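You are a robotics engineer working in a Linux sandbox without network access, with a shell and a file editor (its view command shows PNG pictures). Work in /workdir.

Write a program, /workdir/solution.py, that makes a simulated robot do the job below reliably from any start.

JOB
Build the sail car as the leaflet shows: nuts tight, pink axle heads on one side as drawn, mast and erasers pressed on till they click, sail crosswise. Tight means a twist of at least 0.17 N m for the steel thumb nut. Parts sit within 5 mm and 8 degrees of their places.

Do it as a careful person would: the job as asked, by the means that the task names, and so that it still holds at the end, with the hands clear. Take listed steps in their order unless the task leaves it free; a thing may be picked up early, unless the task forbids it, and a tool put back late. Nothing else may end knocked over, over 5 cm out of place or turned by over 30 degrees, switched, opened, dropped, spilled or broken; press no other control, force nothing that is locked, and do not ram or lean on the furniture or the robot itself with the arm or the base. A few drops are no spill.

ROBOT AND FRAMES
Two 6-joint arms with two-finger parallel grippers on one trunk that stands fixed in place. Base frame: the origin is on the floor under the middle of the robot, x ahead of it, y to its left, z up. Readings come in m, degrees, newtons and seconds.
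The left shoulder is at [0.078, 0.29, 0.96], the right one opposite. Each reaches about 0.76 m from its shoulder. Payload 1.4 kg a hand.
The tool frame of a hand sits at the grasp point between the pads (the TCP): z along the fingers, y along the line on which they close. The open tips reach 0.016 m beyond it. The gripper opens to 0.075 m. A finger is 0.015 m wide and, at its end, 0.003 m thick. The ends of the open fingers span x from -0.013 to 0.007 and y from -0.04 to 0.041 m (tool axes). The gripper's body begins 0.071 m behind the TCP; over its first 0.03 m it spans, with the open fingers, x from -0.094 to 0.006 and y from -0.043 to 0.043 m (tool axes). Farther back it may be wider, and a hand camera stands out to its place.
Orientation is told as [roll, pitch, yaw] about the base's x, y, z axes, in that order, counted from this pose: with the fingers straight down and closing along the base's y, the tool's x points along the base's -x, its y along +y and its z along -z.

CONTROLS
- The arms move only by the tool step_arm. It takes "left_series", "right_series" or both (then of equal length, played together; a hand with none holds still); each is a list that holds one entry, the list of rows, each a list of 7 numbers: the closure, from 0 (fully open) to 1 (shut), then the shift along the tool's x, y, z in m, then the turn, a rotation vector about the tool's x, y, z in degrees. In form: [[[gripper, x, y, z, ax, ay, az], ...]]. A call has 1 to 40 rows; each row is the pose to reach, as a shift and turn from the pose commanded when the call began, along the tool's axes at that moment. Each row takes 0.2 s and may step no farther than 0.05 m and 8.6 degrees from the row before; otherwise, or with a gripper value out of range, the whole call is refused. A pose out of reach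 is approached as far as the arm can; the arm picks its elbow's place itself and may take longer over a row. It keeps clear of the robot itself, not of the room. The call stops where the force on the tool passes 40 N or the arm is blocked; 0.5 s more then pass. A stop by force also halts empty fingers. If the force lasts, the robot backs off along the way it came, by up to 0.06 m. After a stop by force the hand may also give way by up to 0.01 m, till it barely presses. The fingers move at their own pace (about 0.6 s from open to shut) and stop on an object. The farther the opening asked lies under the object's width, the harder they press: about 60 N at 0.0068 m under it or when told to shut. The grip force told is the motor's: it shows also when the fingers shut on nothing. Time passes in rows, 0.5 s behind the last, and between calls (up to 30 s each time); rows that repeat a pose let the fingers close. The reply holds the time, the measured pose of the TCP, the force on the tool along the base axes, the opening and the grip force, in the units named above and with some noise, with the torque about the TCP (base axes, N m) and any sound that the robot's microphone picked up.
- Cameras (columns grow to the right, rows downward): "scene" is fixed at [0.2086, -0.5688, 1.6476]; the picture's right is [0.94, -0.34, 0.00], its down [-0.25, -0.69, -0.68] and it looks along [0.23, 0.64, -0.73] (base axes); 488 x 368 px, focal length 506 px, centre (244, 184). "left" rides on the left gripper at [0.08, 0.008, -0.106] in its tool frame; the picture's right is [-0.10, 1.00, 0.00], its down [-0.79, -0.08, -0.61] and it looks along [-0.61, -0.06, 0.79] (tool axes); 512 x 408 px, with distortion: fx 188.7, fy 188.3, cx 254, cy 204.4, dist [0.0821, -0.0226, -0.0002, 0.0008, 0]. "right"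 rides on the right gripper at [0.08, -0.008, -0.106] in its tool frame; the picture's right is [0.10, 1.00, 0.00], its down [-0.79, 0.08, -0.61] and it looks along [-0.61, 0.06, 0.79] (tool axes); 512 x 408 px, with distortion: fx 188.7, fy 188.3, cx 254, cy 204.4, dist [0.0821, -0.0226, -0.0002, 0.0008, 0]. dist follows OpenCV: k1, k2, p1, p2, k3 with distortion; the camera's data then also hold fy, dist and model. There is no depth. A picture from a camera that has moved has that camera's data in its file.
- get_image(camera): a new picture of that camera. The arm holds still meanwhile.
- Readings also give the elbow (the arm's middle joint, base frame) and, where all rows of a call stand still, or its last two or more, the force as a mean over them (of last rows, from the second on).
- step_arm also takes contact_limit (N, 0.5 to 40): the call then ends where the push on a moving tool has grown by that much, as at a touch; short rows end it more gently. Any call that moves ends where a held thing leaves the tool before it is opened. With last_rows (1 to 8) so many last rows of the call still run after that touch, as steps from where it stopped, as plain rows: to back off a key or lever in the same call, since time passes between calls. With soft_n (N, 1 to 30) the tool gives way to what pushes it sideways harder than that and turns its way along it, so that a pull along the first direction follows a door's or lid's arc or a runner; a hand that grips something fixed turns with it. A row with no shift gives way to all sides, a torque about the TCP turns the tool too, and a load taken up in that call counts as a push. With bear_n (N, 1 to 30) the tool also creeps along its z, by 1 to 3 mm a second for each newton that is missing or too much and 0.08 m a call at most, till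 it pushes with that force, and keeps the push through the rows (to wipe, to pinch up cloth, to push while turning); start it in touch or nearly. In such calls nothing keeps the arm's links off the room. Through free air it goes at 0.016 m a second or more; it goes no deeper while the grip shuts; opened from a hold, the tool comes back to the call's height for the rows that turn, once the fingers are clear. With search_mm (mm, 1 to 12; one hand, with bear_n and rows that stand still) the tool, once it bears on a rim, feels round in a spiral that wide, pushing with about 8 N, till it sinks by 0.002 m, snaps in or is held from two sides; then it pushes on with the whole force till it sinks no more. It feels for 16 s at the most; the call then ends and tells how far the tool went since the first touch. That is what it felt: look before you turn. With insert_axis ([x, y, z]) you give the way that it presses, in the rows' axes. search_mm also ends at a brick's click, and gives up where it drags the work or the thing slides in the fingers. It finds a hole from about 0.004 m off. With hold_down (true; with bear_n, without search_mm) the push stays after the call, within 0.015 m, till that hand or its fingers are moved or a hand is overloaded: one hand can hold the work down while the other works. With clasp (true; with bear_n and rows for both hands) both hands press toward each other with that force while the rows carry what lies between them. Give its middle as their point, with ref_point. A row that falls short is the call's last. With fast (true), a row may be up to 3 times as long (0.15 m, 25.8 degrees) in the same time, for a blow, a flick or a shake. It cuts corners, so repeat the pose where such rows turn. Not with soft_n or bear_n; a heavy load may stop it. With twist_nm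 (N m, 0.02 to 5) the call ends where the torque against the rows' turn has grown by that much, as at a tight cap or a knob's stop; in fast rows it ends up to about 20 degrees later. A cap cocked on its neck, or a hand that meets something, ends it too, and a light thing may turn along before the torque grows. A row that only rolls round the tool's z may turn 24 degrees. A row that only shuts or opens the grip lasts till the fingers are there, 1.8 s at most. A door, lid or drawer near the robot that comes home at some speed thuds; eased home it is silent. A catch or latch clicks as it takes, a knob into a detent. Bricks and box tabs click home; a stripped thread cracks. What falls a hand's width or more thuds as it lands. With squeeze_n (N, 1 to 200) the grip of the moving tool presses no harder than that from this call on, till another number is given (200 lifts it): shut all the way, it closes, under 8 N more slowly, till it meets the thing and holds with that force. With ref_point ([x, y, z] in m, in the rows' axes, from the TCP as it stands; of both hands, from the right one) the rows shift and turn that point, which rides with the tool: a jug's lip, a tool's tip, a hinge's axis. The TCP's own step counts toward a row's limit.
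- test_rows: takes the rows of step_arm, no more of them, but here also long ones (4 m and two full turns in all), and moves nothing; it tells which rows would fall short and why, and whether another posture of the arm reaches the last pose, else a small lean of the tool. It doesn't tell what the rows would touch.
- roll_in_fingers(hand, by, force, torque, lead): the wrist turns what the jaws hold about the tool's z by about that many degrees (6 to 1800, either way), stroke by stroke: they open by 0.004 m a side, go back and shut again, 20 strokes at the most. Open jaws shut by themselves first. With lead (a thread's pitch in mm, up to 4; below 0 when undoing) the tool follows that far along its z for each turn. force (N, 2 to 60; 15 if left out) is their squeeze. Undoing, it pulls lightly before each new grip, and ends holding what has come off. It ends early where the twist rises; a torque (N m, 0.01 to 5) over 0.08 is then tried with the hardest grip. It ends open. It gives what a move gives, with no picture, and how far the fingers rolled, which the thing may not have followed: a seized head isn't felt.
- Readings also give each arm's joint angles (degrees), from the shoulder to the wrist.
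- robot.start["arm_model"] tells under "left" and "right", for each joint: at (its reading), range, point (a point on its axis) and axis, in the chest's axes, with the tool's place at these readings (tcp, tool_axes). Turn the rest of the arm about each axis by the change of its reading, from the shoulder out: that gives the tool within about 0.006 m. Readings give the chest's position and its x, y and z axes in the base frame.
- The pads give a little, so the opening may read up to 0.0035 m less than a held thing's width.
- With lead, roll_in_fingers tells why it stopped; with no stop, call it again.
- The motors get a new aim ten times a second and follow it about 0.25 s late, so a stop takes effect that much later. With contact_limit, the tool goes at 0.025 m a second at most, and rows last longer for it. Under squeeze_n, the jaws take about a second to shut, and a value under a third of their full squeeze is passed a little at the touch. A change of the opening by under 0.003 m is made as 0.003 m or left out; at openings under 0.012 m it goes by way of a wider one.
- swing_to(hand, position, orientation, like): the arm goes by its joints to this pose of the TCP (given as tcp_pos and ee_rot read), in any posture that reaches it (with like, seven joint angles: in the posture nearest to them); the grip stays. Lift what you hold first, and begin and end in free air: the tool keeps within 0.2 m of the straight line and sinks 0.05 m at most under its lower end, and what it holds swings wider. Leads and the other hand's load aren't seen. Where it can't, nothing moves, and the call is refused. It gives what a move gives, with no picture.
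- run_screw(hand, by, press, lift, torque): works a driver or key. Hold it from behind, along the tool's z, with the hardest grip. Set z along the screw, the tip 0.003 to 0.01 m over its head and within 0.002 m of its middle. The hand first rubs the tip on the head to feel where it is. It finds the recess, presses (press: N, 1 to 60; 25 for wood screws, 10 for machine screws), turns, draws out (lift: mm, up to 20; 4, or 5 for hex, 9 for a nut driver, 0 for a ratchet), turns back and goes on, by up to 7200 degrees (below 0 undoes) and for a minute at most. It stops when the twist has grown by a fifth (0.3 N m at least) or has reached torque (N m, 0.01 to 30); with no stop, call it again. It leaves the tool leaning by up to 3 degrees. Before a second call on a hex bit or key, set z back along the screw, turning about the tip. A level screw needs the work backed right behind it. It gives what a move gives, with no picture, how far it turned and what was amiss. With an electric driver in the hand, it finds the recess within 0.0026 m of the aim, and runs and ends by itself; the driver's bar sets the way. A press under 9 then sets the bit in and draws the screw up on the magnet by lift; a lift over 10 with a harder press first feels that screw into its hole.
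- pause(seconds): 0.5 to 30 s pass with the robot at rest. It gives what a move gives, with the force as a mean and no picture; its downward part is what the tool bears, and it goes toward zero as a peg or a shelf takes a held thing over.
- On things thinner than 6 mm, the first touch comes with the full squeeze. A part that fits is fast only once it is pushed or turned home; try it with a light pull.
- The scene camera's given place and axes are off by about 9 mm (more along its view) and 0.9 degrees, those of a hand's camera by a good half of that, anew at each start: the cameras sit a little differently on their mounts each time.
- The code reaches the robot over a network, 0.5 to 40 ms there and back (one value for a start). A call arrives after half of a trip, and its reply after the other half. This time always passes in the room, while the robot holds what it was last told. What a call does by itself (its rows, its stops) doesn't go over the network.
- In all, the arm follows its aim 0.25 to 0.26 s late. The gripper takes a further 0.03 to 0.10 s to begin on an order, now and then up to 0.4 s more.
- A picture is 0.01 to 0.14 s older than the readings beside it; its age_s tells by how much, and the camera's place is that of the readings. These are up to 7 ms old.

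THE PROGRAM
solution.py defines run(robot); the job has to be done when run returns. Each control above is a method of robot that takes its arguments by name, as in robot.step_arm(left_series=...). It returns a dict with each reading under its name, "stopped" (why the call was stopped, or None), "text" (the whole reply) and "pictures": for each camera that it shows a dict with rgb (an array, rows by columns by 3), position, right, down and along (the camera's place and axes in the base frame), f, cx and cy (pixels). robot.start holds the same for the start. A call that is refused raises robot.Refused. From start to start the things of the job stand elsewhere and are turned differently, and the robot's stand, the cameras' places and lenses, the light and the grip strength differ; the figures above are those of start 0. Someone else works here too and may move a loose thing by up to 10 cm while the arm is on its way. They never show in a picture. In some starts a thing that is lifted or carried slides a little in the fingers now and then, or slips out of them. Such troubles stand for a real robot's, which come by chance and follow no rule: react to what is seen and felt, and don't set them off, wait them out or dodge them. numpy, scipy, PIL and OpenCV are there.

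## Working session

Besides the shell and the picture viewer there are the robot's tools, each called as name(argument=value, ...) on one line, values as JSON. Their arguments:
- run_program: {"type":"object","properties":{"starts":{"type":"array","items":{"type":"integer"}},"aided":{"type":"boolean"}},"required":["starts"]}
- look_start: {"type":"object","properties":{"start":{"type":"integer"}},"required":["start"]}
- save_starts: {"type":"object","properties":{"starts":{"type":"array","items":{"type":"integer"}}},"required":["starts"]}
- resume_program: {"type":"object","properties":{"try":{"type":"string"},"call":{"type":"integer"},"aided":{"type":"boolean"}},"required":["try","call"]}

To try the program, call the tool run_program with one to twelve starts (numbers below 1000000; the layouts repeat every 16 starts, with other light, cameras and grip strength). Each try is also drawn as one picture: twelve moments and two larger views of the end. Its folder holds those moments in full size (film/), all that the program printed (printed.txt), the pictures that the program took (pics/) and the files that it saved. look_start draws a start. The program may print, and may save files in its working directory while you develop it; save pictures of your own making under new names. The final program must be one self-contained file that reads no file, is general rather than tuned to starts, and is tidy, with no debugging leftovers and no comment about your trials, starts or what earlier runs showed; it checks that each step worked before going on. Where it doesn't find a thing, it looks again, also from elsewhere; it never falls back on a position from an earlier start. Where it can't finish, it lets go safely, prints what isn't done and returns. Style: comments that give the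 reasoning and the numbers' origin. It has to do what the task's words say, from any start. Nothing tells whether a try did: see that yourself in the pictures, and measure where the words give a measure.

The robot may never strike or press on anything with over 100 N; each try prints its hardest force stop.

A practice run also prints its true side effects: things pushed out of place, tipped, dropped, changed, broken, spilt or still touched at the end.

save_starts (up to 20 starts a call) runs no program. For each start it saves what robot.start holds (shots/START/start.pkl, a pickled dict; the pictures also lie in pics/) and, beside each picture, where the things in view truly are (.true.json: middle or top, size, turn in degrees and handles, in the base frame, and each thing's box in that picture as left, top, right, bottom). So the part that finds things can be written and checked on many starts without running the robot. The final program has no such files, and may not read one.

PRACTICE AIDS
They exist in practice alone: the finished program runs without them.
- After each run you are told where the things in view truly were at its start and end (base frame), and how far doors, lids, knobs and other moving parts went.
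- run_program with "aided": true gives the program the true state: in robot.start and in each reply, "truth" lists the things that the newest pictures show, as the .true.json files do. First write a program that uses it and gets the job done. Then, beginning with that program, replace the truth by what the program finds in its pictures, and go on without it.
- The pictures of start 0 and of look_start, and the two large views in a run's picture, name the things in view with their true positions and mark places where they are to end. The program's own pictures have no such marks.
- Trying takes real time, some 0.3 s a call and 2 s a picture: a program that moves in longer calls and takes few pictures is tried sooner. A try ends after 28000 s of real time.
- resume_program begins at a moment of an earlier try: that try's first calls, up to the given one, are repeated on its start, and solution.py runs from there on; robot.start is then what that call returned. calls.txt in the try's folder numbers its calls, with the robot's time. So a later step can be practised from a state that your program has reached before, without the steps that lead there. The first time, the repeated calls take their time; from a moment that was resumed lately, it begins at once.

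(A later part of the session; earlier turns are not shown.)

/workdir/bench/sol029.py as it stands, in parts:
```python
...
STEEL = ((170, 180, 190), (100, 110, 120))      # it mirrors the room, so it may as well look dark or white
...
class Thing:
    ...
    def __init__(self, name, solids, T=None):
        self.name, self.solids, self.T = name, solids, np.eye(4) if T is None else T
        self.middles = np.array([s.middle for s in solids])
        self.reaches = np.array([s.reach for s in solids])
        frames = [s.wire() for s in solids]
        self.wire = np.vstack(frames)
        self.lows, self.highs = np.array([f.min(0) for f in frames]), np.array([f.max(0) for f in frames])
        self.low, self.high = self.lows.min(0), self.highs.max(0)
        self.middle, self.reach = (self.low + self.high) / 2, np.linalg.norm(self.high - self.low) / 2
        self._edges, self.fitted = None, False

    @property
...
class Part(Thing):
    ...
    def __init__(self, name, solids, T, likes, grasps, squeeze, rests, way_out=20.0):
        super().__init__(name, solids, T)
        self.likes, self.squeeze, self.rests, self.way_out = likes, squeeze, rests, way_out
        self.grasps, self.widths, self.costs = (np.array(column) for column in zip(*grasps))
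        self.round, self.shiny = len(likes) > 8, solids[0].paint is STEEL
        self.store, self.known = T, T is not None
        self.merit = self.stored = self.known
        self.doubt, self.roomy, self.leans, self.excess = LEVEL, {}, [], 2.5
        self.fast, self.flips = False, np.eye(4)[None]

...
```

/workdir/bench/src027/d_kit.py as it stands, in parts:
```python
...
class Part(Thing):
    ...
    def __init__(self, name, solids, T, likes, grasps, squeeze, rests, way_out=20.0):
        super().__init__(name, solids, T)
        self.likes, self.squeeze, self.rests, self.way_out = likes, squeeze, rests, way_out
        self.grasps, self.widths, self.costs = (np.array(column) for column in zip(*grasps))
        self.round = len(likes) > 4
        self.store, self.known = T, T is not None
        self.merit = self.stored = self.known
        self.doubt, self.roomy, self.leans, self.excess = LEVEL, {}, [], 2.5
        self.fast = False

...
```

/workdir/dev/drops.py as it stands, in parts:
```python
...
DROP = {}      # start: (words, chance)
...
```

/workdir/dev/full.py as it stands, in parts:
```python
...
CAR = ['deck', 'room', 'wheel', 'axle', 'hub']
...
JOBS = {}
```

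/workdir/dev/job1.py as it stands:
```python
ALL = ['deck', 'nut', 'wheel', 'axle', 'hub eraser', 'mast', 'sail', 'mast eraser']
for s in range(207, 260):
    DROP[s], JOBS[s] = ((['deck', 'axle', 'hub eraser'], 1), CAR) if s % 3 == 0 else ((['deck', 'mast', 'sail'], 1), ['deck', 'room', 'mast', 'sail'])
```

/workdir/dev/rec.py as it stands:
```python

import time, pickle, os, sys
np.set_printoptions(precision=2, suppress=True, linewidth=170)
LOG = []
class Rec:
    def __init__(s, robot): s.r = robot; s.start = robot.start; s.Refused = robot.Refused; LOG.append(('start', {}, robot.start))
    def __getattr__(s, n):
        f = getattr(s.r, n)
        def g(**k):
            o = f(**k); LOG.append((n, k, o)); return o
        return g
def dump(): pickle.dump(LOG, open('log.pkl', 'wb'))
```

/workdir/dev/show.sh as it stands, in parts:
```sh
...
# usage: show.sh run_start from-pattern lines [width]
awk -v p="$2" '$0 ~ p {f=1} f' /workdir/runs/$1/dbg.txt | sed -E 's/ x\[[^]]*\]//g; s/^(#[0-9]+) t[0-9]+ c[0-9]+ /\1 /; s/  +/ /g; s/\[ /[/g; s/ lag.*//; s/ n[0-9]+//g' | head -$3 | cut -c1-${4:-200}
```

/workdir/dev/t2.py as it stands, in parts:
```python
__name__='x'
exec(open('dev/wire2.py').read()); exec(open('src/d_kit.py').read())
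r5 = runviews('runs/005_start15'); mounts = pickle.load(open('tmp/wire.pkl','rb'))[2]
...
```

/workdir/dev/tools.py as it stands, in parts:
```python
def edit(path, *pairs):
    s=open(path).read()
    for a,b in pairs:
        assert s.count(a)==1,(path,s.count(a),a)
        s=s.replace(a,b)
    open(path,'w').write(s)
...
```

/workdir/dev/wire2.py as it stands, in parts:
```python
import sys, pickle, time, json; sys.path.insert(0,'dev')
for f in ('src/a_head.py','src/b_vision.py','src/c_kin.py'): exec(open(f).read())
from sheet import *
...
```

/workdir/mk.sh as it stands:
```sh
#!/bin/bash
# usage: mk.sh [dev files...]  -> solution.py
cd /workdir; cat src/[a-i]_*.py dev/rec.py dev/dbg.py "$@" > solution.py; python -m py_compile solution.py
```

run_program(starts=[207,208,209,210,211,212], aided=true)

```text
start 207: the program ran to its end; ended at 126 s after 52 calls; force stops 0; side effects: car deck is still touched; picture: runs/029_start207/film.png
truly, at the start (base frame, m): yellow axle pencil middle [0.328, 0.335, 0.768], turned -12.0 degrees; blue car wheel middle [0.448, 0.285, 0.776], turned 0.0 degrees; blue car wheel middle [0.423, -0.095, 0.776], turned 0.0 degrees; yellow axle pencil middle [0.568, 0.335, 0.768], turned -12.0 degrees; blue car wheel middle [0.448, 0.365, 0.776], turned 0.0 degrees; blue car wheel middle [0.423, -0.175, 0.776], turned 0.0 degrees; green car deck middle [0.333, -0.16, 0.763], turned 0.0 degrees; striped card sail middle [0.568, -0.18, 0.788], turned -90.0 degrees; white hub eraser middle [0.498, -0.095, 0.759], turned 90.0 degrees; white hub eraser middle [0.498, -0.175, 0.759], turned 90.0 degrees; steel thumb nut middle [0.316, 0.146, 0.758], turned -75.0 degrees; steel thumb nut middle [0.317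, 0.081, 0.758], turned -175.0 degrees; purple mast pencil middle [0.568, -0.075, 0.832], turned -90.0 degrees; orange mast eraser middle [0.563, 0.154, 0.759], turned 73.0 degrees; car chassis middle [0.465, 0.095, 0.784], turned -90.0 degrees; sail car kit board middle [0.448, 0.095, 0.759], turned -90.0 degrees
truly, at the end (base frame, m): yellow axle pencil middle [0.328, 0.335, 0.768], turned -13.0 degrees; blue car wheel middle [0.448, 0.285, 0.776], turned 0.0 degrees; blue car wheel middle [0.423, -0.095, 0.776], turned 0.0 degrees; yellow axle pencil middle [0.568, 0.335, 0.768], turned -13.0 degrees; blue car wheel middle [0.448, 0.365, 0.776], turned 0.0 degrees; blue car wheel middle [0.423, -0.175, 0.776], turned 0.0 degrees; green car deck middle [0.447, 0.094, 0.811], turned 89.0 degrees; striped card sail middle [0.568, -0.18, 0.788], turned -90.0 degrees; white hub eraser middle [0.498, -0.095, 0.759], turned 90.0 degrees; white hub eraser middle [0.498, -0.175, 0.759], turned 90.0 degrees; steel thumb nut middle [0.316, 0.146, 0.758], turned -75.0 degrees; steel thumb nut middle [0.317, 0.081, 0.758], turned -175.0 degrees; purple mast pencil middle [0.568, -0.075, 0.832], turned -90.0 degrees; orange mast eraser middle [0.563, 0.154, 0.759], turned 73.0 degrees; car chassis middle [0.465, 0.095, 0.784], turned -90.0 degrees; sail car kit board middle [0.448, 0.095, 0.759], turned -90.0 degrees
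At the deck: dropped on purpose.
CRASHED AttributeError("'Thing' object has no attribute 'shiny'")

start 208: the program ran to its end; ended at 123 s after 55 calls; force stops 0; side effects: car deck is still touched; picture: runs/029_start208/film.png
truly, at the start (base frame, m): yellow axle pencil middle [0.378, 0.335, 0.768], turned -13.0 degrees; blue car wheel middle [0.498, 0.285, 0.776], turned 0.0 degrees; blue car wheel middle [0.473, -0.095, 0.776], turned 0.0 degrees; yellow axle pencil middle [0.618, 0.335, 0.768], turned -13.0 degrees; blue car wheel middle [0.498, 0.365, 0.776], turned 0.0 degrees; blue car wheel middle [0.473, -0.175, 0.776], turned 0.0 degrees; green car deck middle [0.383, -0.16, 0.763], turned 0.0 degrees; striped card sail middle [0.618, -0.18, 0.788], turned -90.0 degrees; white hub eraser middle [0.548, -0.095, 0.759], turned 90.0 degrees; white hub eraser middle [0.548, -0.175, 0.759], turned 90.0 degrees; steel thumb nut middle [0.357, 0.118, 0.758], turned -87.0 degrees; steel thumb nut middle [0.339, 0.057, 0.752], turned 176.0 degrees; purple mast pencil middle [0.618, -0.075, 0.832], turned -90.0 degrees; orange mast eraser middle [0.483, 0.02, 0.759], turned 169.0 degrees; car chassis middle [0.515, 0.095, 0.784], turned -90.0 degrees; sail car kit board middle [0.498, 0.095, 0.759], turned -90.0 degrees
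truly, at the end (base frame, m): yellow axle pencil middle [0.378, 0.335, 0.768], turned -13.0 degrees; blue car wheel middle [0.498, 0.285, 0.776], turned 0.0 degrees; blue car wheel middle [0.475, -0.096, 0.776], turned 2.0 degrees; yellow axle pencil middle [0.618, 0.335, 0.768], turned -13.0 degrees; blue car wheel middle [0.498, 0.365, 0.776], turned 0.0 degrees; blue car wheel middle [0.473, -0.175, 0.776], turned 0.0 degrees; green car deck middle [0.493, 0.094, 0.809], turned 90.0 degrees; striped card sail middle [0.618, -0.18, 0.788], turned -90.0 degrees; white hub eraser middle [0.548, -0.095, 0.759], turned 90.0 degrees; white hub eraser middle [0.548, -0.175, 0.759], turned 90.0 degrees; steel thumb nut middle [0.357, 0.118, 0.758], turned -87.0 degrees; steel thumb nut middle [0.339, 0.057, 0.752], turned 176.0 degrees; purple mast pencil middle [0.618, -0.075, 0.832], turned -90.0 degrees; orange mast eraser middle [0.483, 0.02, 0.759], turned 168.0 degrees; car chassis middle [0.515, 0.095, 0.784], turned -90.0 degrees; sail car kit board middle [0.498, 0.095, 0.759], turned -90.0 degrees
At the deck: dropped on purpose.
CRASHED AttributeError("'Thing' object has no attribute 'shiny'")

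start 209: the program ran to its end; ended at 141 s after 51 calls; force stops 0; side effects: car deck is still touched; picture: runs/029_start209/film.png
truly, at the start (base frame, m): yellow axle pencil middle [0.378, 0.285, 0.768], turned -12.0 degrees; blue car wheel middle [0.498, 0.235, 0.776], turned 0.0 degrees; blue car wheel middle [0.473, -0.145, 0.776], turned 0.0 degrees; yellow axle pencil middle [0.618, 0.285, 0.768], turned -12.0 degrees; blue car wheel middle [0.498, 0.315, 0.776], turned 0.0 degrees; blue car wheel middle [0.473, -0.225, 0.776], turned 0.0 degrees; green car deck middle [0.383, -0.21, 0.763], turned 0.0 degrees; striped card sail middle [0.618, -0.23, 0.788], turned -90.0 degrees; white hub eraser middle [0.548, -0.145, 0.759], turned 90.0 degrees; white hub eraser middle [0.548, -0.225, 0.759], turned 90.0 degrees; steel thumb nut middle [0.373, 0.15, 0.758], turned 90.0 degrees; steel thumb nut middle [0.375, 0.105, 0.758], turned -62.0 degrees; purple mast pencil middle [0.618, -0.125, 0.832], turned -90.0 degrees; orange mast eraser middle [0.538, 0.12, 0.759], turned -24.0 degrees
truly, at the end (base frame, m): blue car wheel middle [0.498, 0.235, 0.776], turned 0.0 degrees; blue car wheel middle [0.475, -0.145, 0.777], turned -3.0 degrees; yellow axle pencil middle [0.618, 0.285, 0.768], turned -13.0 degrees; blue car wheel middle [0.498, 0.315, 0.776], turned 0.0 degrees; blue car wheel middle [0.473, -0.225, 0.776], turned 0.0 degrees; green car deck middle [0.499, 0.045, 0.809], turned -89.0 degrees; striped card sail middle [0.618, -0.23, 0.788], turned -90.0 degrees; white hub eraser middle [0.548, -0.145, 0.759], turned 90.0 degrees; white hub eraser middle [0.548, -0.225, 0.759], turned 90.0 degrees; purple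 mast pencil middle [0.618, -0.125, 0.832], turned -90.0 degrees; orange mast eraser middle [0.538, 0.12, 0.759], turned -24.0 degrees; car chassis middle [0.515, 0.045, 0.784], turned -90.0 degrees; sail car kit board middle [0.498, 0.045, 0.759], turned -90.0 degrees; sail car leaflet middle [0.828, -0.03, 0.873], turned -78.0 degrees
At the deck: dropped on purpose.
CRASHED AttributeError("'Thing' object has no attribute 'shiny'")

start 210: the program ran to its end; ended at 117 s after 54 calls; force stops 0; side effects: car deck is still touched; picture: runs/029_start210/film.png
truly, at the start (base frame, m): yellow axle pencil middle [0.378, 0.335, 0.768], turned -13.0 degrees; blue car wheel middle [0.498, 0.285, 0.776], turned 0.0 degrees; blue car wheel middle [0.473, -0.095, 0.776], turned 0.0 degrees; yellow axle pencil middle [0.618, 0.335, 0.768], turned -13.0 degrees; blue car wheel middle [0.498, 0.365, 0.776], turned 0.0 degrees; blue car wheel middle [0.473, -0.175, 0.776], turned 0.0 degrees; green car deck middle [0.383, -0.16, 0.763], turned 0.0 degrees; striped card sail middle [0.618, -0.18, 0.788], turned -90.0 degrees; white hub eraser middle [0.548, -0.095, 0.759], turned 90.0 degrees; white hub eraser middle [0.548, -0.175, 0.759], turned 90.0 degrees; steel thumb nut middle [0.36, 0.063, 0.758], turned 178.0 degrees; steel thumb nut middle [0.338, 0.016, 0.75], turned -29.0 degrees; purple mast pencil middle [0.618, -0.075, 0.832], turned -90.0 degrees; orange mast eraser middle [0.551, 0.016, 0.759], turned 65.0 degrees; car chassis middle [0.515, 0.095, 0.784], turned -90.0 degrees; sail car kit board middle [0.498, 0.095, 0.759], turned -90.0 degrees
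truly, at the end (base frame, m): yellow axle pencil middle [0.378, 0.335, 0.768], turned -13.0 degrees; blue car wheel middle [0.498, 0.285, 0.776], turned 0.0 degrees; blue car wheel middle [0.473, -0.095, 0.776], turned 0.0 degrees; yellow axle pencil middle [0.618, 0.335, 0.768], turned -13.0 degrees; blue car wheel middle [0.498, 0.365, 0.776], turned 0.0 degrees; blue car wheel middle [0.473, -0.175, 0.776], turned 0.0 degrees; green car deck middle [0.494, 0.095, 0.811], turned 90.0 degrees; striped card sail middle [0.618, -0.18, 0.788], turned -90.0 degrees; white hub eraser middle [0.548, -0.095, 0.759], turned 90.0 degrees; white hub eraser middle [0.548, -0.175, 0.759], turned 90.0 degrees; steel thumb nut middle [0.36, 0.063, 0.758], turned 178.0 degrees; steel thumb nut middle [0.338, 0.016, 0.75], turned -29.0 degrees; purple mast pencil middle [0.618, -0.075, 0.832], turned -90.0 degrees; orange mast eraser middle [0.551, 0.016, 0.759], turned 65.0 degrees; car chassis middle [0.515, 0.095, 0.784], turned -90.0 degrees; sail car kit board middle [0.498, 0.095, 0.759], turned -90.0 degrees
At the deck: dropped on purpose.
CRASHED AttributeError("'Thing' object has no attribute 'shiny'")

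start 211: the program ran to its end; ended at 126 s after 49 calls; force stops 0; side effects: car deck is still touched; picture: runs/029_start211/film.png
truly, at the start (base frame, m): yellow axle pencil middle [0.378, 0.335, 0.768], turned -12.0 degrees; blue car wheel middle [0.498, 0.285, 0.776], turned 0.0 degrees; blue car wheel middle [0.473, -0.095, 0.776], turned 0.0 degrees; yellow axle pencil middle [0.618, 0.335, 0.768], turned -12.0 degrees; blue car wheel middle [0.498, 0.365, 0.776], turned 0.0 degrees; blue car wheel middle [0.473, -0.175, 0.776], turned 0.0 degrees; green car deck middle [0.383, -0.16, 0.763], turned 0.0 degrees; striped card sail middle [0.618, -0.18, 0.788], turned -90.0 degrees; white hub eraser middle [0.548, -0.095, 0.759], turned 90.0 degrees; white hub eraser middle [0.548, -0.175, 0.759], turned 90.0 degrees; steel thumb nut middle [0.369, 0.095, 0.758], turned -169.0 degrees; steel thumb nut middle [0.377, 0.154, 0.758], turned 43.0 degrees; purple mast pencil middle [0.618, -0.075, 0.832], turned -90.0 degrees; orange mast eraser middle [0.548, -0.017, 0.759], turned -29.0 degrees; car chassis middle [0.515, 0.095, 0.784], turned -90.0 degrees; sail car kit board middle [0.498, 0.095, 0.759], turned -90.0 degrees
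truly, at the end (base frame, m): yellow axle pencil middle [0.378, 0.335, 0.768], turned -13.0 degrees; blue car wheel middle [0.498, 0.285, 0.776], turned 0.0 degrees; blue car wheel middle [0.473, -0.095, 0.776], turned 0.0 degrees; yellow axle pencil middle [0.618, 0.335, 0.768], turned -13.0 degrees; blue car wheel middle [0.498, 0.365, 0.776], turned 0.0 degrees; blue car wheel middle [0.473, -0.175, 0.776], turned 0.0 degrees; green car deck middle [0.497, 0.093, 0.81], turned 90.0 degrees; striped card sail middle [0.618, -0.18, 0.788], turned -90.0 degrees; white hub eraser middle [0.548, -0.095, 0.759], turned 90.0 degrees; white hub eraser middle [0.548, -0.175, 0.759], turned 90.0 degrees; steel thumb nut middle [0.369, 0.095, 0.758], turned -169.0 degrees; steel thumb nut middle [0.377, 0.154, 0.758], turned 43.0 degrees; purple mast pencil middle [0.618, -0.075, 0.832], turned -90.0 degrees; orange mast eraser middle [0.548, -0.017, 0.759], turned -29.0 degrees; car chassis middle [0.515, 0.095, 0.784], turned -90.0 degrees; sail car kit board middle [0.498, 0.095, 0.759], turned -90.0 degrees
At the deck: dropped on purpose.
CRASHED AttributeError("'Thing' object has no attribute 'shiny'")

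start 212: the program ran to its end; ended at 89 s after 42 calls; force stops 0; side effects: car deck is still touched; picture: runs/029_start212/film.png
truly, at the start (base frame, m): yellow axle pencil middle [0.378, 0.235, 0.768], turned -12.0 degrees; blue car wheel middle [0.498, 0.185, 0.776], turned 0.0 degrees; blue car wheel middle [0.473, -0.195, 0.776], turned 0.0 degrees; yellow axle pencil middle [0.618, 0.235, 0.768], turned -12.0 degrees; blue car wheel middle [0.498, 0.265, 0.776], turned 0.0 degrees; blue car wheel middle [0.473, -0.275, 0.776], turned 0.0 degrees; green car deck middle [0.383, -0.26, 0.763], turned 0.0 degrees; striped card sail middle [0.618, -0.28, 0.788], turned -90.0 degrees; white hub eraser middle [0.548, -0.195, 0.759], turned 90.0 degrees; white hub eraser middle [0.548, -0.275, 0.759], turned 90.0 degrees; steel thumb nut middle [0.378, 0.034, 0.758], turned 76.0 degrees; steel thumb nut middle [0.373, -0.12, 0.758], turned 90.0 degrees; purple mast pencil middle [0.618, -0.175, 0.832], turned -90.0 degrees; orange mast eraser middle [0.419, -0.083, 0.759], turned 159.0 degrees
truly, at the end (base frame, m): blue car wheel middle [0.498, 0.185, 0.776], turned 0.0 degrees; blue car wheel middle [0.475, -0.195, 0.776], turned -2.0 degrees; yellow axle pencil middle [0.618, 0.235, 0.768], turned -13.0 degrees; blue car wheel middle [0.498, 0.265, 0.776], turned 0.0 degrees; blue car wheel middle [0.473, -0.275, 0.776], turned 0.0 degrees; green car deck middle [0.499, -0.004, 0.81], turned -89.0 degrees; striped card sail middle [0.618, -0.28, 0.788], turned -90.0 degrees; white hub eraser middle [0.548, -0.195, 0.759], turned 90.0 degrees; white hub eraser middle [0.548, -0.275, 0.759], turned 90.0 degrees; steel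 thumb nut middle [0.378, 0.034, 0.758], turned 76.0 degrees; steel thumb nut middle [0.373, -0.12, 0.758], turned 90.0 degrees; purple mast pencil middle [0.618, -0.175, 0.832], turned -90.0 degrees; orange mast eraser middle [0.419, -0.083, 0.759], turned 159.0 degrees; car chassis middle [0.516, -0.005, 0.784], turned -90.0 degrees; sail car kit board middle [0.498, -0.005, 0.759], turned -90.0 degrees; sail car leaflet middle [0.811, -0.072, 0.873], turned -90.0 degrees
At the deck: dropped on purpose.
CRASHED AttributeError("'Thing' object has no attribute 'shiny'")
```

```bash
cd /workdir; cat > /tmp/e.py <<'EOF'
import sys; sys.path.insert(0,'dev')
from tools import *
edit('src/d_kit.py',('self.round, self.shiny = len(likes) > 8, solids[0].paint is STEEL','self.round = len(likes) > 4'))
edit('src/b_vision.py',('        self._edges, self.fitted = None, False\n','        self._edges, self.fitted, self.shiny = None, False, solids[0].paint is STEEL\n'))
EOF
python /tmp/e.py; ./mk.sh dev/full.py dev/drops.py dev/job1.py; cp solution.py bench/sol029.py; python -m pyflakes solution.py 2>/dev/null | head -5; bash dev/lb.sh t "L.n % 7 == 0" 2>&1 | tail -2 | cut -c1-200; for s in 207 208 209 210 211 212; do grep -E "DROPPED|FOUND deck|TAKE|hunt deck" runs/029_start$s/dbg.txt | sed -E 's/ t[0-9]+ c[0-9]+//; s/  +/ /g; s/ z src.*//' | cut -c1-70 | tail -n +2 | tr '\n' ';'; echo; done
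```

```text
arm shares [0.52 0.67 0.75 0.81 0.86] cpu 0.33 lost []
low: 48L98 0.00
#31 DROPPED deck row 5 gap 0.0;#38 hunt deck False 0.25;#40 hunt deck True 0.80 [-101.9 -201.9 12.6] [-0. -0.02 1. ] False;#43 hunt deck True 1.06 [-102.5 -203.2 13.2] [-0.08 -0.01 1. ] True;#43 FOUND deck [-102.5 -203.2 13.2] [-0.08 -0.01 1. ];#43 TAKE deck left cost 6.4;
#27 DROPPED deck row 6 gap 0.0;#33 hunt deck False 0.02;#35 hunt deck True 0.99 [ -87.4 -183.2 12.8] [-0.01 0.04 1. ] False;#38 hunt deck True 1.07 [ -87.7 -185.2 11.3] [0.01 0.06 1. ] True;#38 FOUND deck [ -87.7 -185.2 11.3] [0.01 0.06 1. ];#38 TAKE deck left cost 11.0;
#25 DROPPED deck row 3 gap 0.0;#31 hunt deck False 0.00;#33 hunt deck True 0.83 [ -85.2 -229.5 12.9] [0.02 0.03 1. ] False;#35 hunt deck True 0.78 [ -85.9 -229.3 14.3] [-0.01 0.03 1. ] False;#37 hunt deck False 0.00;#39 hunt deck True 0.93 [ -86.4 -228.2 13. ] [-0.02 0.02 1. ] True;#39 FOUND deck [ -86.4 -228.2 13. ] [-0.02 0.02 1. ];#39 TAKE deck right cost 11.4;
#31 DROPPED deck row 4 gap 0.0;#37 hunt deck True 0.75 [-118.7 -229.9 13.4] [0. 0.01 1. ] False;#40 hunt deck True 0.94 [-118.5 -230.9 12.9] [-0.01 0.01 1. ] True;#40 FOUND deck [-118.5 -230.9 12.9] [-0.01 0.01 1. ];#40 TAKE deck left cost 4.4;
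#29 DROPPED deck row 5 gap 0.0;#35 hunt deck False 0.15;#37 hunt deck True 0.94 [-102.1 -210.6 12.7] [-0. -0.08 1. ] False;#40 hunt deck True 0.97 [-101.4 -211.3 12. ] [-0. -0.07 1. ] True;#40 FOUND deck [-101.4 -211.3 12. ] [-0. -0.07 1. ];#40 TAKE deck left cost 4.4;
#27 DROPPED deck row 3 gap 0.0;#33 hunt deck True 0.94 [ -80.7 -233.9 12.7] [0.2 0.02 0.98] True;#33 FOUND deck [ -80.7 -233.9 12.7] [0.2 0.02 0.98];#33 TAKE deck right cost 4.8;
```

```bash
cd /workdir; cat > dev/job1.py <<'EOF'
ALL = ['deck', 'nut', 'wheel', 'axle', 'hub eraser', 'mast', 'sail', 'mast eraser']
for s in range(207, 260):
    DROP[s], JOBS[s] = ((['axle', 'hub eraser'], 1), CAR) if s % 3 == 0 else ((['mast', 'sail'], 1), ['mast', 'sail'])
EOF
./mk.sh dev/full.py dev/drops.py dev/job1.py; cp solution.py bench/sol030.py
```

```text
(no output)
```

run_program(starts=[207,208,209,210,211,212], aided=true)

```text
start 207: the program ran to its end; ended at 599 s after 365 calls; force stops 0; side effects: none; picture: runs/030_start207/film.png
truly, at the start (base frame, m): yellow axle pencil middle [0.328, 0.335, 0.768], turned -12.0 degrees; blue car wheel middle [0.448, 0.285, 0.776], turned 0.0 degrees; blue car wheel middle [0.423, -0.095, 0.776], turned 0.0 degrees; yellow axle pencil middle [0.568, 0.335, 0.768], turned -12.0 degrees; blue car wheel middle [0.448, 0.365, 0.776], turned 0.0 degrees; blue car wheel middle [0.423, -0.175, 0.776], turned 0.0 degrees; green car deck middle [0.333, -0.16, 0.763], turned 0.0 degrees; striped card sail middle [0.568, -0.18, 0.788], turned -90.0 degrees; white hub eraser middle [0.498, -0.095, 0.759], turned 90.0 degrees; white hub eraser middle [0.498, -0.175, 0.759], turned 90.0 degrees; steel thumb nut middle [0.316, 0.146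, 0.758], turned -75.0 degrees; steel thumb nut middle [0.317, 0.081, 0.758], turned -175.0 degrees; purple mast pencil middle [0.568, -0.075, 0.832], turned -90.0 degrees; orange mast eraser middle [0.563, 0.154, 0.759], turned 73.0 degrees; car chassis middle [0.465, 0.095, 0.784], turned -90.0 degrees; sail car kit board middle [0.448, 0.095, 0.759], turned -90.0 degrees
truly, at the end (base frame, m): blue car wheel middle [0.506, 0.141, 0.776], turned -2.0 degrees; blue car wheel middle [0.506, 0.047, 0.776], turned 0.0 degrees; yellow axle pencil middle [0.506, 0.092, 0.777], turned -180.0 degrees; blue car wheel middle [0.391, 0.141, 0.777], turned 88.0 degrees; blue car wheel middle [0.391, 0.047, 0.776], turned 0.0 degrees; green car deck middle [0.448, 0.094, 0.787], turned 90.0 degrees; striped card sail middle [0.568, -0.18, 0.788], turned -90.0 degrees; white hub eraser middle [0.544, -0.083, 0.759], turned -180.0 degrees; white hub eraser middle [0.391, 0.014, 0.777], turned -180.0 degrees; steel thumb nut middle [0.316, 0.146, 0.758], turned -75.0 degrees; steel thumb nut middle [0.317, 0.081, 0.758], turned -175.0 degrees; purple mast pencil middle [0.568, -0.075, 0.832], turned -90.0 degrees; orange mast eraser middle [0.563, 0.154, 0.759], turned 73.0 degrees; car chassis middle [0.466, 0.095, 0.784], turned -90.0 degrees; sail car kit board middle [0.448, 0.095, 0.759], turned -90.0 degrees
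At the rear axle: dropped on purpose.
At the front axle: dropped on purpose.
At the rear hub eraser: dropped on purpose.
At the front hub eraser: dropped on purpose.
At the front hub eraser: no way to take the hub eraser to its place.
At the front hub eraser: no way to take the hub eraser to its place.
At the front hub eraser: no way to take the hub eraser to its place.
SKIPPED the front hub eraser
END, skipped: ['the front hub eraser']

start 208: the program ran to its end; ended at 359 s after 198 calls; force stops 0; side effects: none; picture: runs/030_start208/film.png
truly, at the start (base frame, m): yellow axle pencil middle [0.378, 0.335, 0.768], turned -13.0 degrees; blue car wheel middle [0.498, 0.285, 0.776], turned 0.0 degrees; blue car wheel middle [0.473, -0.095, 0.776], turned 0.0 degrees; yellow axle pencil middle [0.618, 0.335, 0.768], turned -13.0 degrees; blue car wheel middle [0.498, 0.365, 0.776], turned 0.0 degrees; blue car wheel middle [0.473, -0.175, 0.776], turned 0.0 degrees; green car deck middle [0.383, -0.16, 0.763], turned 0.0 degrees; striped card sail middle [0.618, -0.18, 0.788], turned -90.0 degrees; white hub eraser middle [0.548, -0.095, 0.759], turned 90.0 degrees; white hub eraser middle [0.548, -0.175, 0.759], turned 90.0 degrees; steel thumb nut middle [0.357, 0.118, 0.758], turned -87.0 degrees; steel thumb nut middle [0.339, 0.057, 0.752], turned 176.0 degrees; purple mast pencil middle [0.618, -0.075, 0.832], turned -90.0 degrees; orange mast eraser middle [0.483, 0.02, 0.759], turned 169.0 degrees; car chassis middle [0.515, 0.095, 0.784], turned -90.0 degrees; sail car kit board middle [0.498, 0.095, 0.759], turned -90.0 degrees
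truly, at the end (base frame, m): yellow axle pencil middle [0.378, 0.335, 0.768], turned -13.0 degrees; blue car wheel middle [0.498, 0.285, 0.776], turned 0.0 degrees; blue car wheel middle [0.473, -0.095, 0.776], turned 0.0 degrees; yellow axle pencil middle [0.618, 0.335, 0.768], turned -13.0 degrees; blue car wheel middle [0.498, 0.365, 0.776], turned 0.0 degrees; blue car wheel middle [0.473, -0.175, 0.776], turned 0.0 degrees; green car deck middle [0.383, -0.16, 0.763], turned 0.0 degrees; striped card sail middle [0.618, -0.18, 0.788], turned -90.0 degrees; white hub eraser middle [0.548, -0.095, 0.759], turned 90.0 degrees; white hub eraser middle [0.548, -0.175, 0.759], turned 90.0 degrees; steel thumb nut middle [0.357, 0.118, 0.758], turned -87.0 degrees; steel thumb nut middle [0.339, 0.057, 0.751], turned 176.0 degrees; purple mast pencil middle [0.585, 0.357, 0.758], turned 179.0 degrees; orange mast eraser middle [0.48, 0.016, 0.759], turned 148.0 degrees; car chassis middle [0.515, 0.095, 0.784], turned -89.0 degrees; sail car kit board middle [0.498, 0.095, 0.759], turned -90.0 degrees
At the mast: dropped on purpose.
At the mast: the mast is not between the pads.
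At the mast: the mast does not find its way in.
At the mast: no way to take the mast to its place.
SKIPPED the mast
END, skipped: ['the mast', 'the mast eraser', 'the sail', 'the sail crosswise']

start 209: the program ran to its end; ended at 344 s after 186 calls; force stops 0; side effects: none; picture: runs/030_start209/film.png
truly, at the start (base frame, m): yellow axle pencil middle [0.378, 0.285, 0.768], turned -12.0 degrees; blue car wheel middle [0.498, 0.235, 0.776], turned 0.0 degrees; blue car wheel middle [0.473, -0.145, 0.776], turned 0.0 degrees; yellow axle pencil middle [0.618, 0.285, 0.768], turned -12.0 degrees; blue car wheel middle [0.498, 0.315, 0.776], turned 0.0 degrees; blue car wheel middle [0.473, -0.225, 0.776], turned 0.0 degrees; green car deck middle [0.383, -0.21, 0.763], turned 0.0 degrees; striped card sail middle [0.618, -0.23, 0.788], turned -90.0 degrees; white hub eraser middle [0.548, -0.145, 0.759], turned 90.0 degrees; white hub eraser middle [0.548, -0.225, 0.759], turned 90.0 degrees; steel thumb nut middle [0.373, 0.15, 0.758], turned 90.0 degrees; steel thumb nut middle [0.375, 0.105, 0.758], turned -62.0 degrees; purple mast pencil middle [0.618, -0.125, 0.832], turned -90.0 degrees; orange mast eraser middle [0.538, 0.12, 0.759], turned -24.0 degrees
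truly, at the end (base frame, m): blue car wheel middle [0.498, 0.235, 0.776], turned 0.0 degrees; blue car wheel middle [0.473, -0.145, 0.776], turned 0.0 degrees; yellow axle pencil middle [0.618, 0.285, 0.768], turned -13.0 degrees; blue car wheel middle [0.498, 0.315, 0.776], turned 0.0 degrees; blue car wheel middle [0.473, -0.225, 0.776], turned 0.0 degrees; green car deck middle [0.383, -0.21, 0.763], turned 0.0 degrees; striped card sail middle [0.602, 0.045, 0.866], turned -91.0 degrees; white hub eraser middle [0.548, -0.145, 0.759], turned 90.0 degrees; white hub eraser middle [0.548, -0.225, 0.759], turned 90.0 degrees; steel thumb nut middle [0.373, 0.15, 0.758], turned 90.0 degrees; steel thumb nut middle [0.375, 0.105, 0.758], turned -62.0 degrees; purple mast pencil middle [0.601, 0.045, 0.849], turned -144.0 degrees; orange mast eraser middle [0.601, 0.045, 0.923], turned 101.0 degrees; car chassis middle [0.515, 0.045, 0.784], turned -90.0 degrees; sail car kit board middle [0.498, 0.045, 0.759], turned -90.0 degrees
At the mast: dropped on purpose.
At the sail: dropped on purpose.
END, skipped: []

start 210: the program ran to its end; ended at 676 s after 419 calls; force stops 0; side effects: none; picture: runs/030_start210/film.png
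truly, at the start (base frame, m): yellow axle pencil middle [0.378, 0.335, 0.768], turned -13.0 degrees; blue car wheel middle [0.498, 0.285, 0.776], turned 0.0 degrees; blue car wheel middle [0.473, -0.095, 0.776], turned 0.0 degrees; yellow axle pencil middle [0.618, 0.335, 0.768], turned -13.0 degrees; blue car wheel middle [0.498, 0.365, 0.776], turned 0.0 degrees; blue car wheel middle [0.473, -0.175, 0.776], turned 0.0 degrees; green car deck middle [0.383, -0.16, 0.763], turned 0.0 degrees; striped card sail middle [0.618, -0.18, 0.788], turned -90.0 degrees; white hub eraser middle [0.548, -0.095, 0.759], turned 90.0 degrees; white hub eraser middle [0.548, -0.175, 0.759], turned 90.0 degrees; steel thumb nut middle [0.36, 0.063, 0.758], turned 178.0 degrees; steel thumb nut middle [0.338, 0.016, 0.75], turned -29.0 degrees; purple mast pencil middle [0.618, -0.075, 0.832], turned -90.0 degrees; orange mast eraser middle [0.551, 0.016, 0.759], turned 65.0 degrees; car chassis middle [0.515, 0.095, 0.784], turned -90.0 degrees; sail car kit board middle [0.498, 0.095, 0.759], turned -90.0 degrees
truly, at the end (base frame, m): yellow axle pencil middle [0.441, 0.088, 0.777], turned 0.0 degrees; blue car wheel middle [0.556, 0.141, 0.777], turned -173.0 degrees; blue car wheel middle [0.556, 0.047, 0.776], turned 0.0 degrees; yellow axle pencil middle [0.556, 0.087, 0.777], turned -180.0 degrees; blue car wheel middle [0.44, 0.141, 0.776], turned -179.0 degrees; blue car wheel middle [0.441, 0.047, 0.776], turned 0.0 degrees; green car deck middle [0.499, 0.094, 0.787], turned 88.0 degrees; striped card sail middle [0.618, -0.18, 0.788], turned -90.0 degrees; white hub eraser middle [0.556, 0.015, 0.777], turned 0.0 degrees; white hub eraser middle [0.44, 0.016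, 0.777], turned 0.0 degrees; steel thumb nut middle [0.36, 0.063, 0.758], turned 178.0 degrees; steel thumb nut middle [0.338, 0.016, 0.749], turned -32.0 degrees; purple mast pencil middle [0.618, -0.075, 0.832], turned -90.0 degrees; orange mast eraser middle [0.379, -0.026, 0.759], turned -151.0 degrees; car chassis middle [0.516, 0.095, 0.784], turned -90.0 degrees; sail car kit board middle [0.498, 0.095, 0.759], turned -90.0 degrees
At the rear axle: dropped on purpose.
At the front axle: dropped on purpose.
At the rear hub eraser: dropped on purpose.
At the front hub eraser: dropped on purpose.
END, skipped: []

start 211: the program ran to its end; ended at 217 s after 118 calls; force stops 0; side effects: none; picture: runs/030_start211/film.png
truly, at the start (base frame, m): yellow axle pencil middle [0.378, 0.335, 0.768], turned -12.0 degrees; blue car wheel middle [0.498, 0.285, 0.776], turned 0.0 degrees; blue car wheel middle [0.473, -0.095, 0.776], turned 0.0 degrees; yellow axle pencil middle [0.618, 0.335, 0.768], turned -12.0 degrees; blue car wheel middle [0.498, 0.365, 0.776], turned 0.0 degrees; blue car wheel middle [0.473, -0.175, 0.776], turned 0.0 degrees; green car deck middle [0.383, -0.16, 0.763], turned 0.0 degrees; striped card sail middle [0.618, -0.18, 0.788], turned -90.0 degrees; white hub eraser middle [0.548, -0.095, 0.759], turned 90.0 degrees; white hub eraser middle [0.548, -0.175, 0.759], turned 90.0 degrees; steel thumb nut middle [0.369, 0.095, 0.758], turned -169.0 degrees; steel thumb nut middle [0.377, 0.154, 0.758], turned 43.0 degrees; purple mast pencil middle [0.618, -0.075, 0.832], turned -90.0 degrees; orange mast eraser middle [0.548, -0.017, 0.759], turned -29.0 degrees; car chassis middle [0.515, 0.095, 0.784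], turned -90.0 degrees; sail car kit board middle [0.498, 0.095, 0.759], turned -90.0 degrees
truly, at the end (base frame, m): yellow axle pencil middle [0.378, 0.335, 0.768], turned -13.0 degrees; blue car wheel middle [0.498, 0.285, 0.776], turned 0.0 degrees; blue car wheel middle [0.473, -0.095, 0.776], turned 0.0 degrees; yellow axle pencil middle [0.618, 0.335, 0.768], turned -13.0 degrees; blue car wheel middle [0.498, 0.365, 0.776], turned 0.0 degrees; blue car wheel middle [0.473, -0.175, 0.776], turned 0.0 degrees; green car deck middle [0.383, -0.16, 0.763], turned 0.0 degrees; striped card sail middle [0.618, -0.18, 0.788], turned -90.0 degrees; white hub eraser middle [0.548, -0.175, 0.759], turned 90.0 degrees; steel thumb nut middle [0.369, 0.095, 0.758], turned -169.0 degrees; steel thumb nut middle [0.377, 0.154, 0.758], turned 43.0 degrees; purple mast pencil middle [0.496, 0.416, 0.758], turned -83.0 degrees; orange mast eraser middle [0.548, -0.017, 0.759], turned -29.0 degrees; car chassis middle [0.515, 0.095, 0.784], turned -89.0 degrees; sail car kit board middle [0.498, 0.095, 0.759], turned -90.0 degrees
At the mast: dropped on purpose.
At the mast: something holds the left hand up.
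At the mast: stopped in row 6 (left hand): the held thing left the tool; the commanded pose is now the measured one.
At the mast: the mast does not find its way in.
SKIPPED the mast
END, skipped: ['the mast', 'the mast eraser', 'the sail', 'the sail crosswise']

start 212: the program ran to its end; ended at 158 s after 80 calls; force stops 0; side effects: none; picture: runs/030_start212/film.png
truly, at the start (base frame, m): yellow axle pencil middle [0.378, 0.235, 0.768], turned -12.0 degrees; blue car wheel middle [0.498, 0.185, 0.776], turned 0.0 degrees; blue car wheel middle [0.473, -0.195, 0.776], turned 0.0 degrees; yellow axle pencil middle [0.618, 0.235, 0.768], turned -12.0 degrees; blue car wheel middle [0.498, 0.265, 0.776], turned 0.0 degrees; blue car wheel middle [0.473, -0.275, 0.776], turned 0.0 degrees; green car deck middle [0.383, -0.26, 0.763], turned 0.0 degrees; striped card sail middle [0.618, -0.28, 0.788], turned -90.0 degrees; white hub eraser middle [0.548, -0.195, 0.759], turned 90.0 degrees; white hub eraser middle [0.548, -0.275, 0.759], turned 90.0 degrees; steel thumb nut middle [0.378, 0.034, 0.758], turned 76.0 degrees; steel thumb nut middle [0.373, -0.12, 0.758], turned 90.0 degrees; purple mast pencil middle [0.618, -0.175, 0.832], turned -90.0 degrees; orange mast eraser middle [0.419, -0.083, 0.759], turned 159.0 degrees
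truly, at the end (base frame, m): yellow axle pencil middle [0.378, 0.235, 0.768], turned -13.0 degrees; blue car wheel middle [0.498, 0.185, 0.776], turned 0.0 degrees; blue car wheel middle [0.473, -0.195, 0.776], turned 0.0 degrees; yellow axle pencil middle [0.618, 0.235, 0.768], turned -13.0 degrees; blue car wheel middle [0.498, 0.265, 0.776], turned 0.0 degrees; blue car wheel middle [0.473, -0.275, 0.776], turned 0.0 degrees; green car deck middle [0.383, -0.26, 0.763], turned 0.0 degrees; striped card sail middle [0.618, -0.28, 0.788], turned -90.0 degrees; white hub eraser middle [0.548, -0.195, 0.759], turned 90.0 degrees; white hub eraser middle [0.548, -0.275, 0.759], turned 90.0 degrees; steel thumb nut middle [0.378, 0.034, 0.758], turned 76.0 degrees; steel thumb nut middle [0.373, -0.12, 0.758], turned 90.0 degrees; purple mast pencil middle [0.708, -0.055, 0.747], turned -1.0 degrees; orange mast eraser middle [0.419, -0.083, 0.759], turned 159.0 degrees; car chassis middle [0.515, -0.005, 0.784], turned -90.0 degrees; sail car kit board middle [0.498, -0.005, 0.759], turned -90.0 degrees
At the mast: dropped on purpose.
At the mast: the mast is not between the pads.
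At the mast: the mast is not between the pads.
At the mast: the mast is not between the pads.
SKIPPED the mast
END, skipped: ['the mast', 'the mast eraser', 'the sail', 'the sail crosswise']
```

```bash
cd /workdir; ls; ls runs | tail -20; wc -l src/*.py solution.py bench/final027.py
```

```text
__pycache__
bench
dev
mk.sh
mkfinal.sh
pics
runs
shots
solution.py
src
start0
tmp
027_start124
027_start125
028_start200
028_start201
028_start202
028_start203
028_start204
028_start206
029_start207
029_start208
029_start209
029_start210
029_start211
029_start212
030_start207
030_start208
030_start209
030_start210
030_start211
030_start212
   108 src/a_head.py
   601 src/b_vision.py
    68 src/c_kin.py
   294 src/d_kit.py
   231 src/e_arm.py
   187 src/f_move.py
   333 src/g_see.py
   378 src/h_handle.py
   634 src/i_build.py
  3077 solution.py
  2678 bench/final027.py
  8589 total
```

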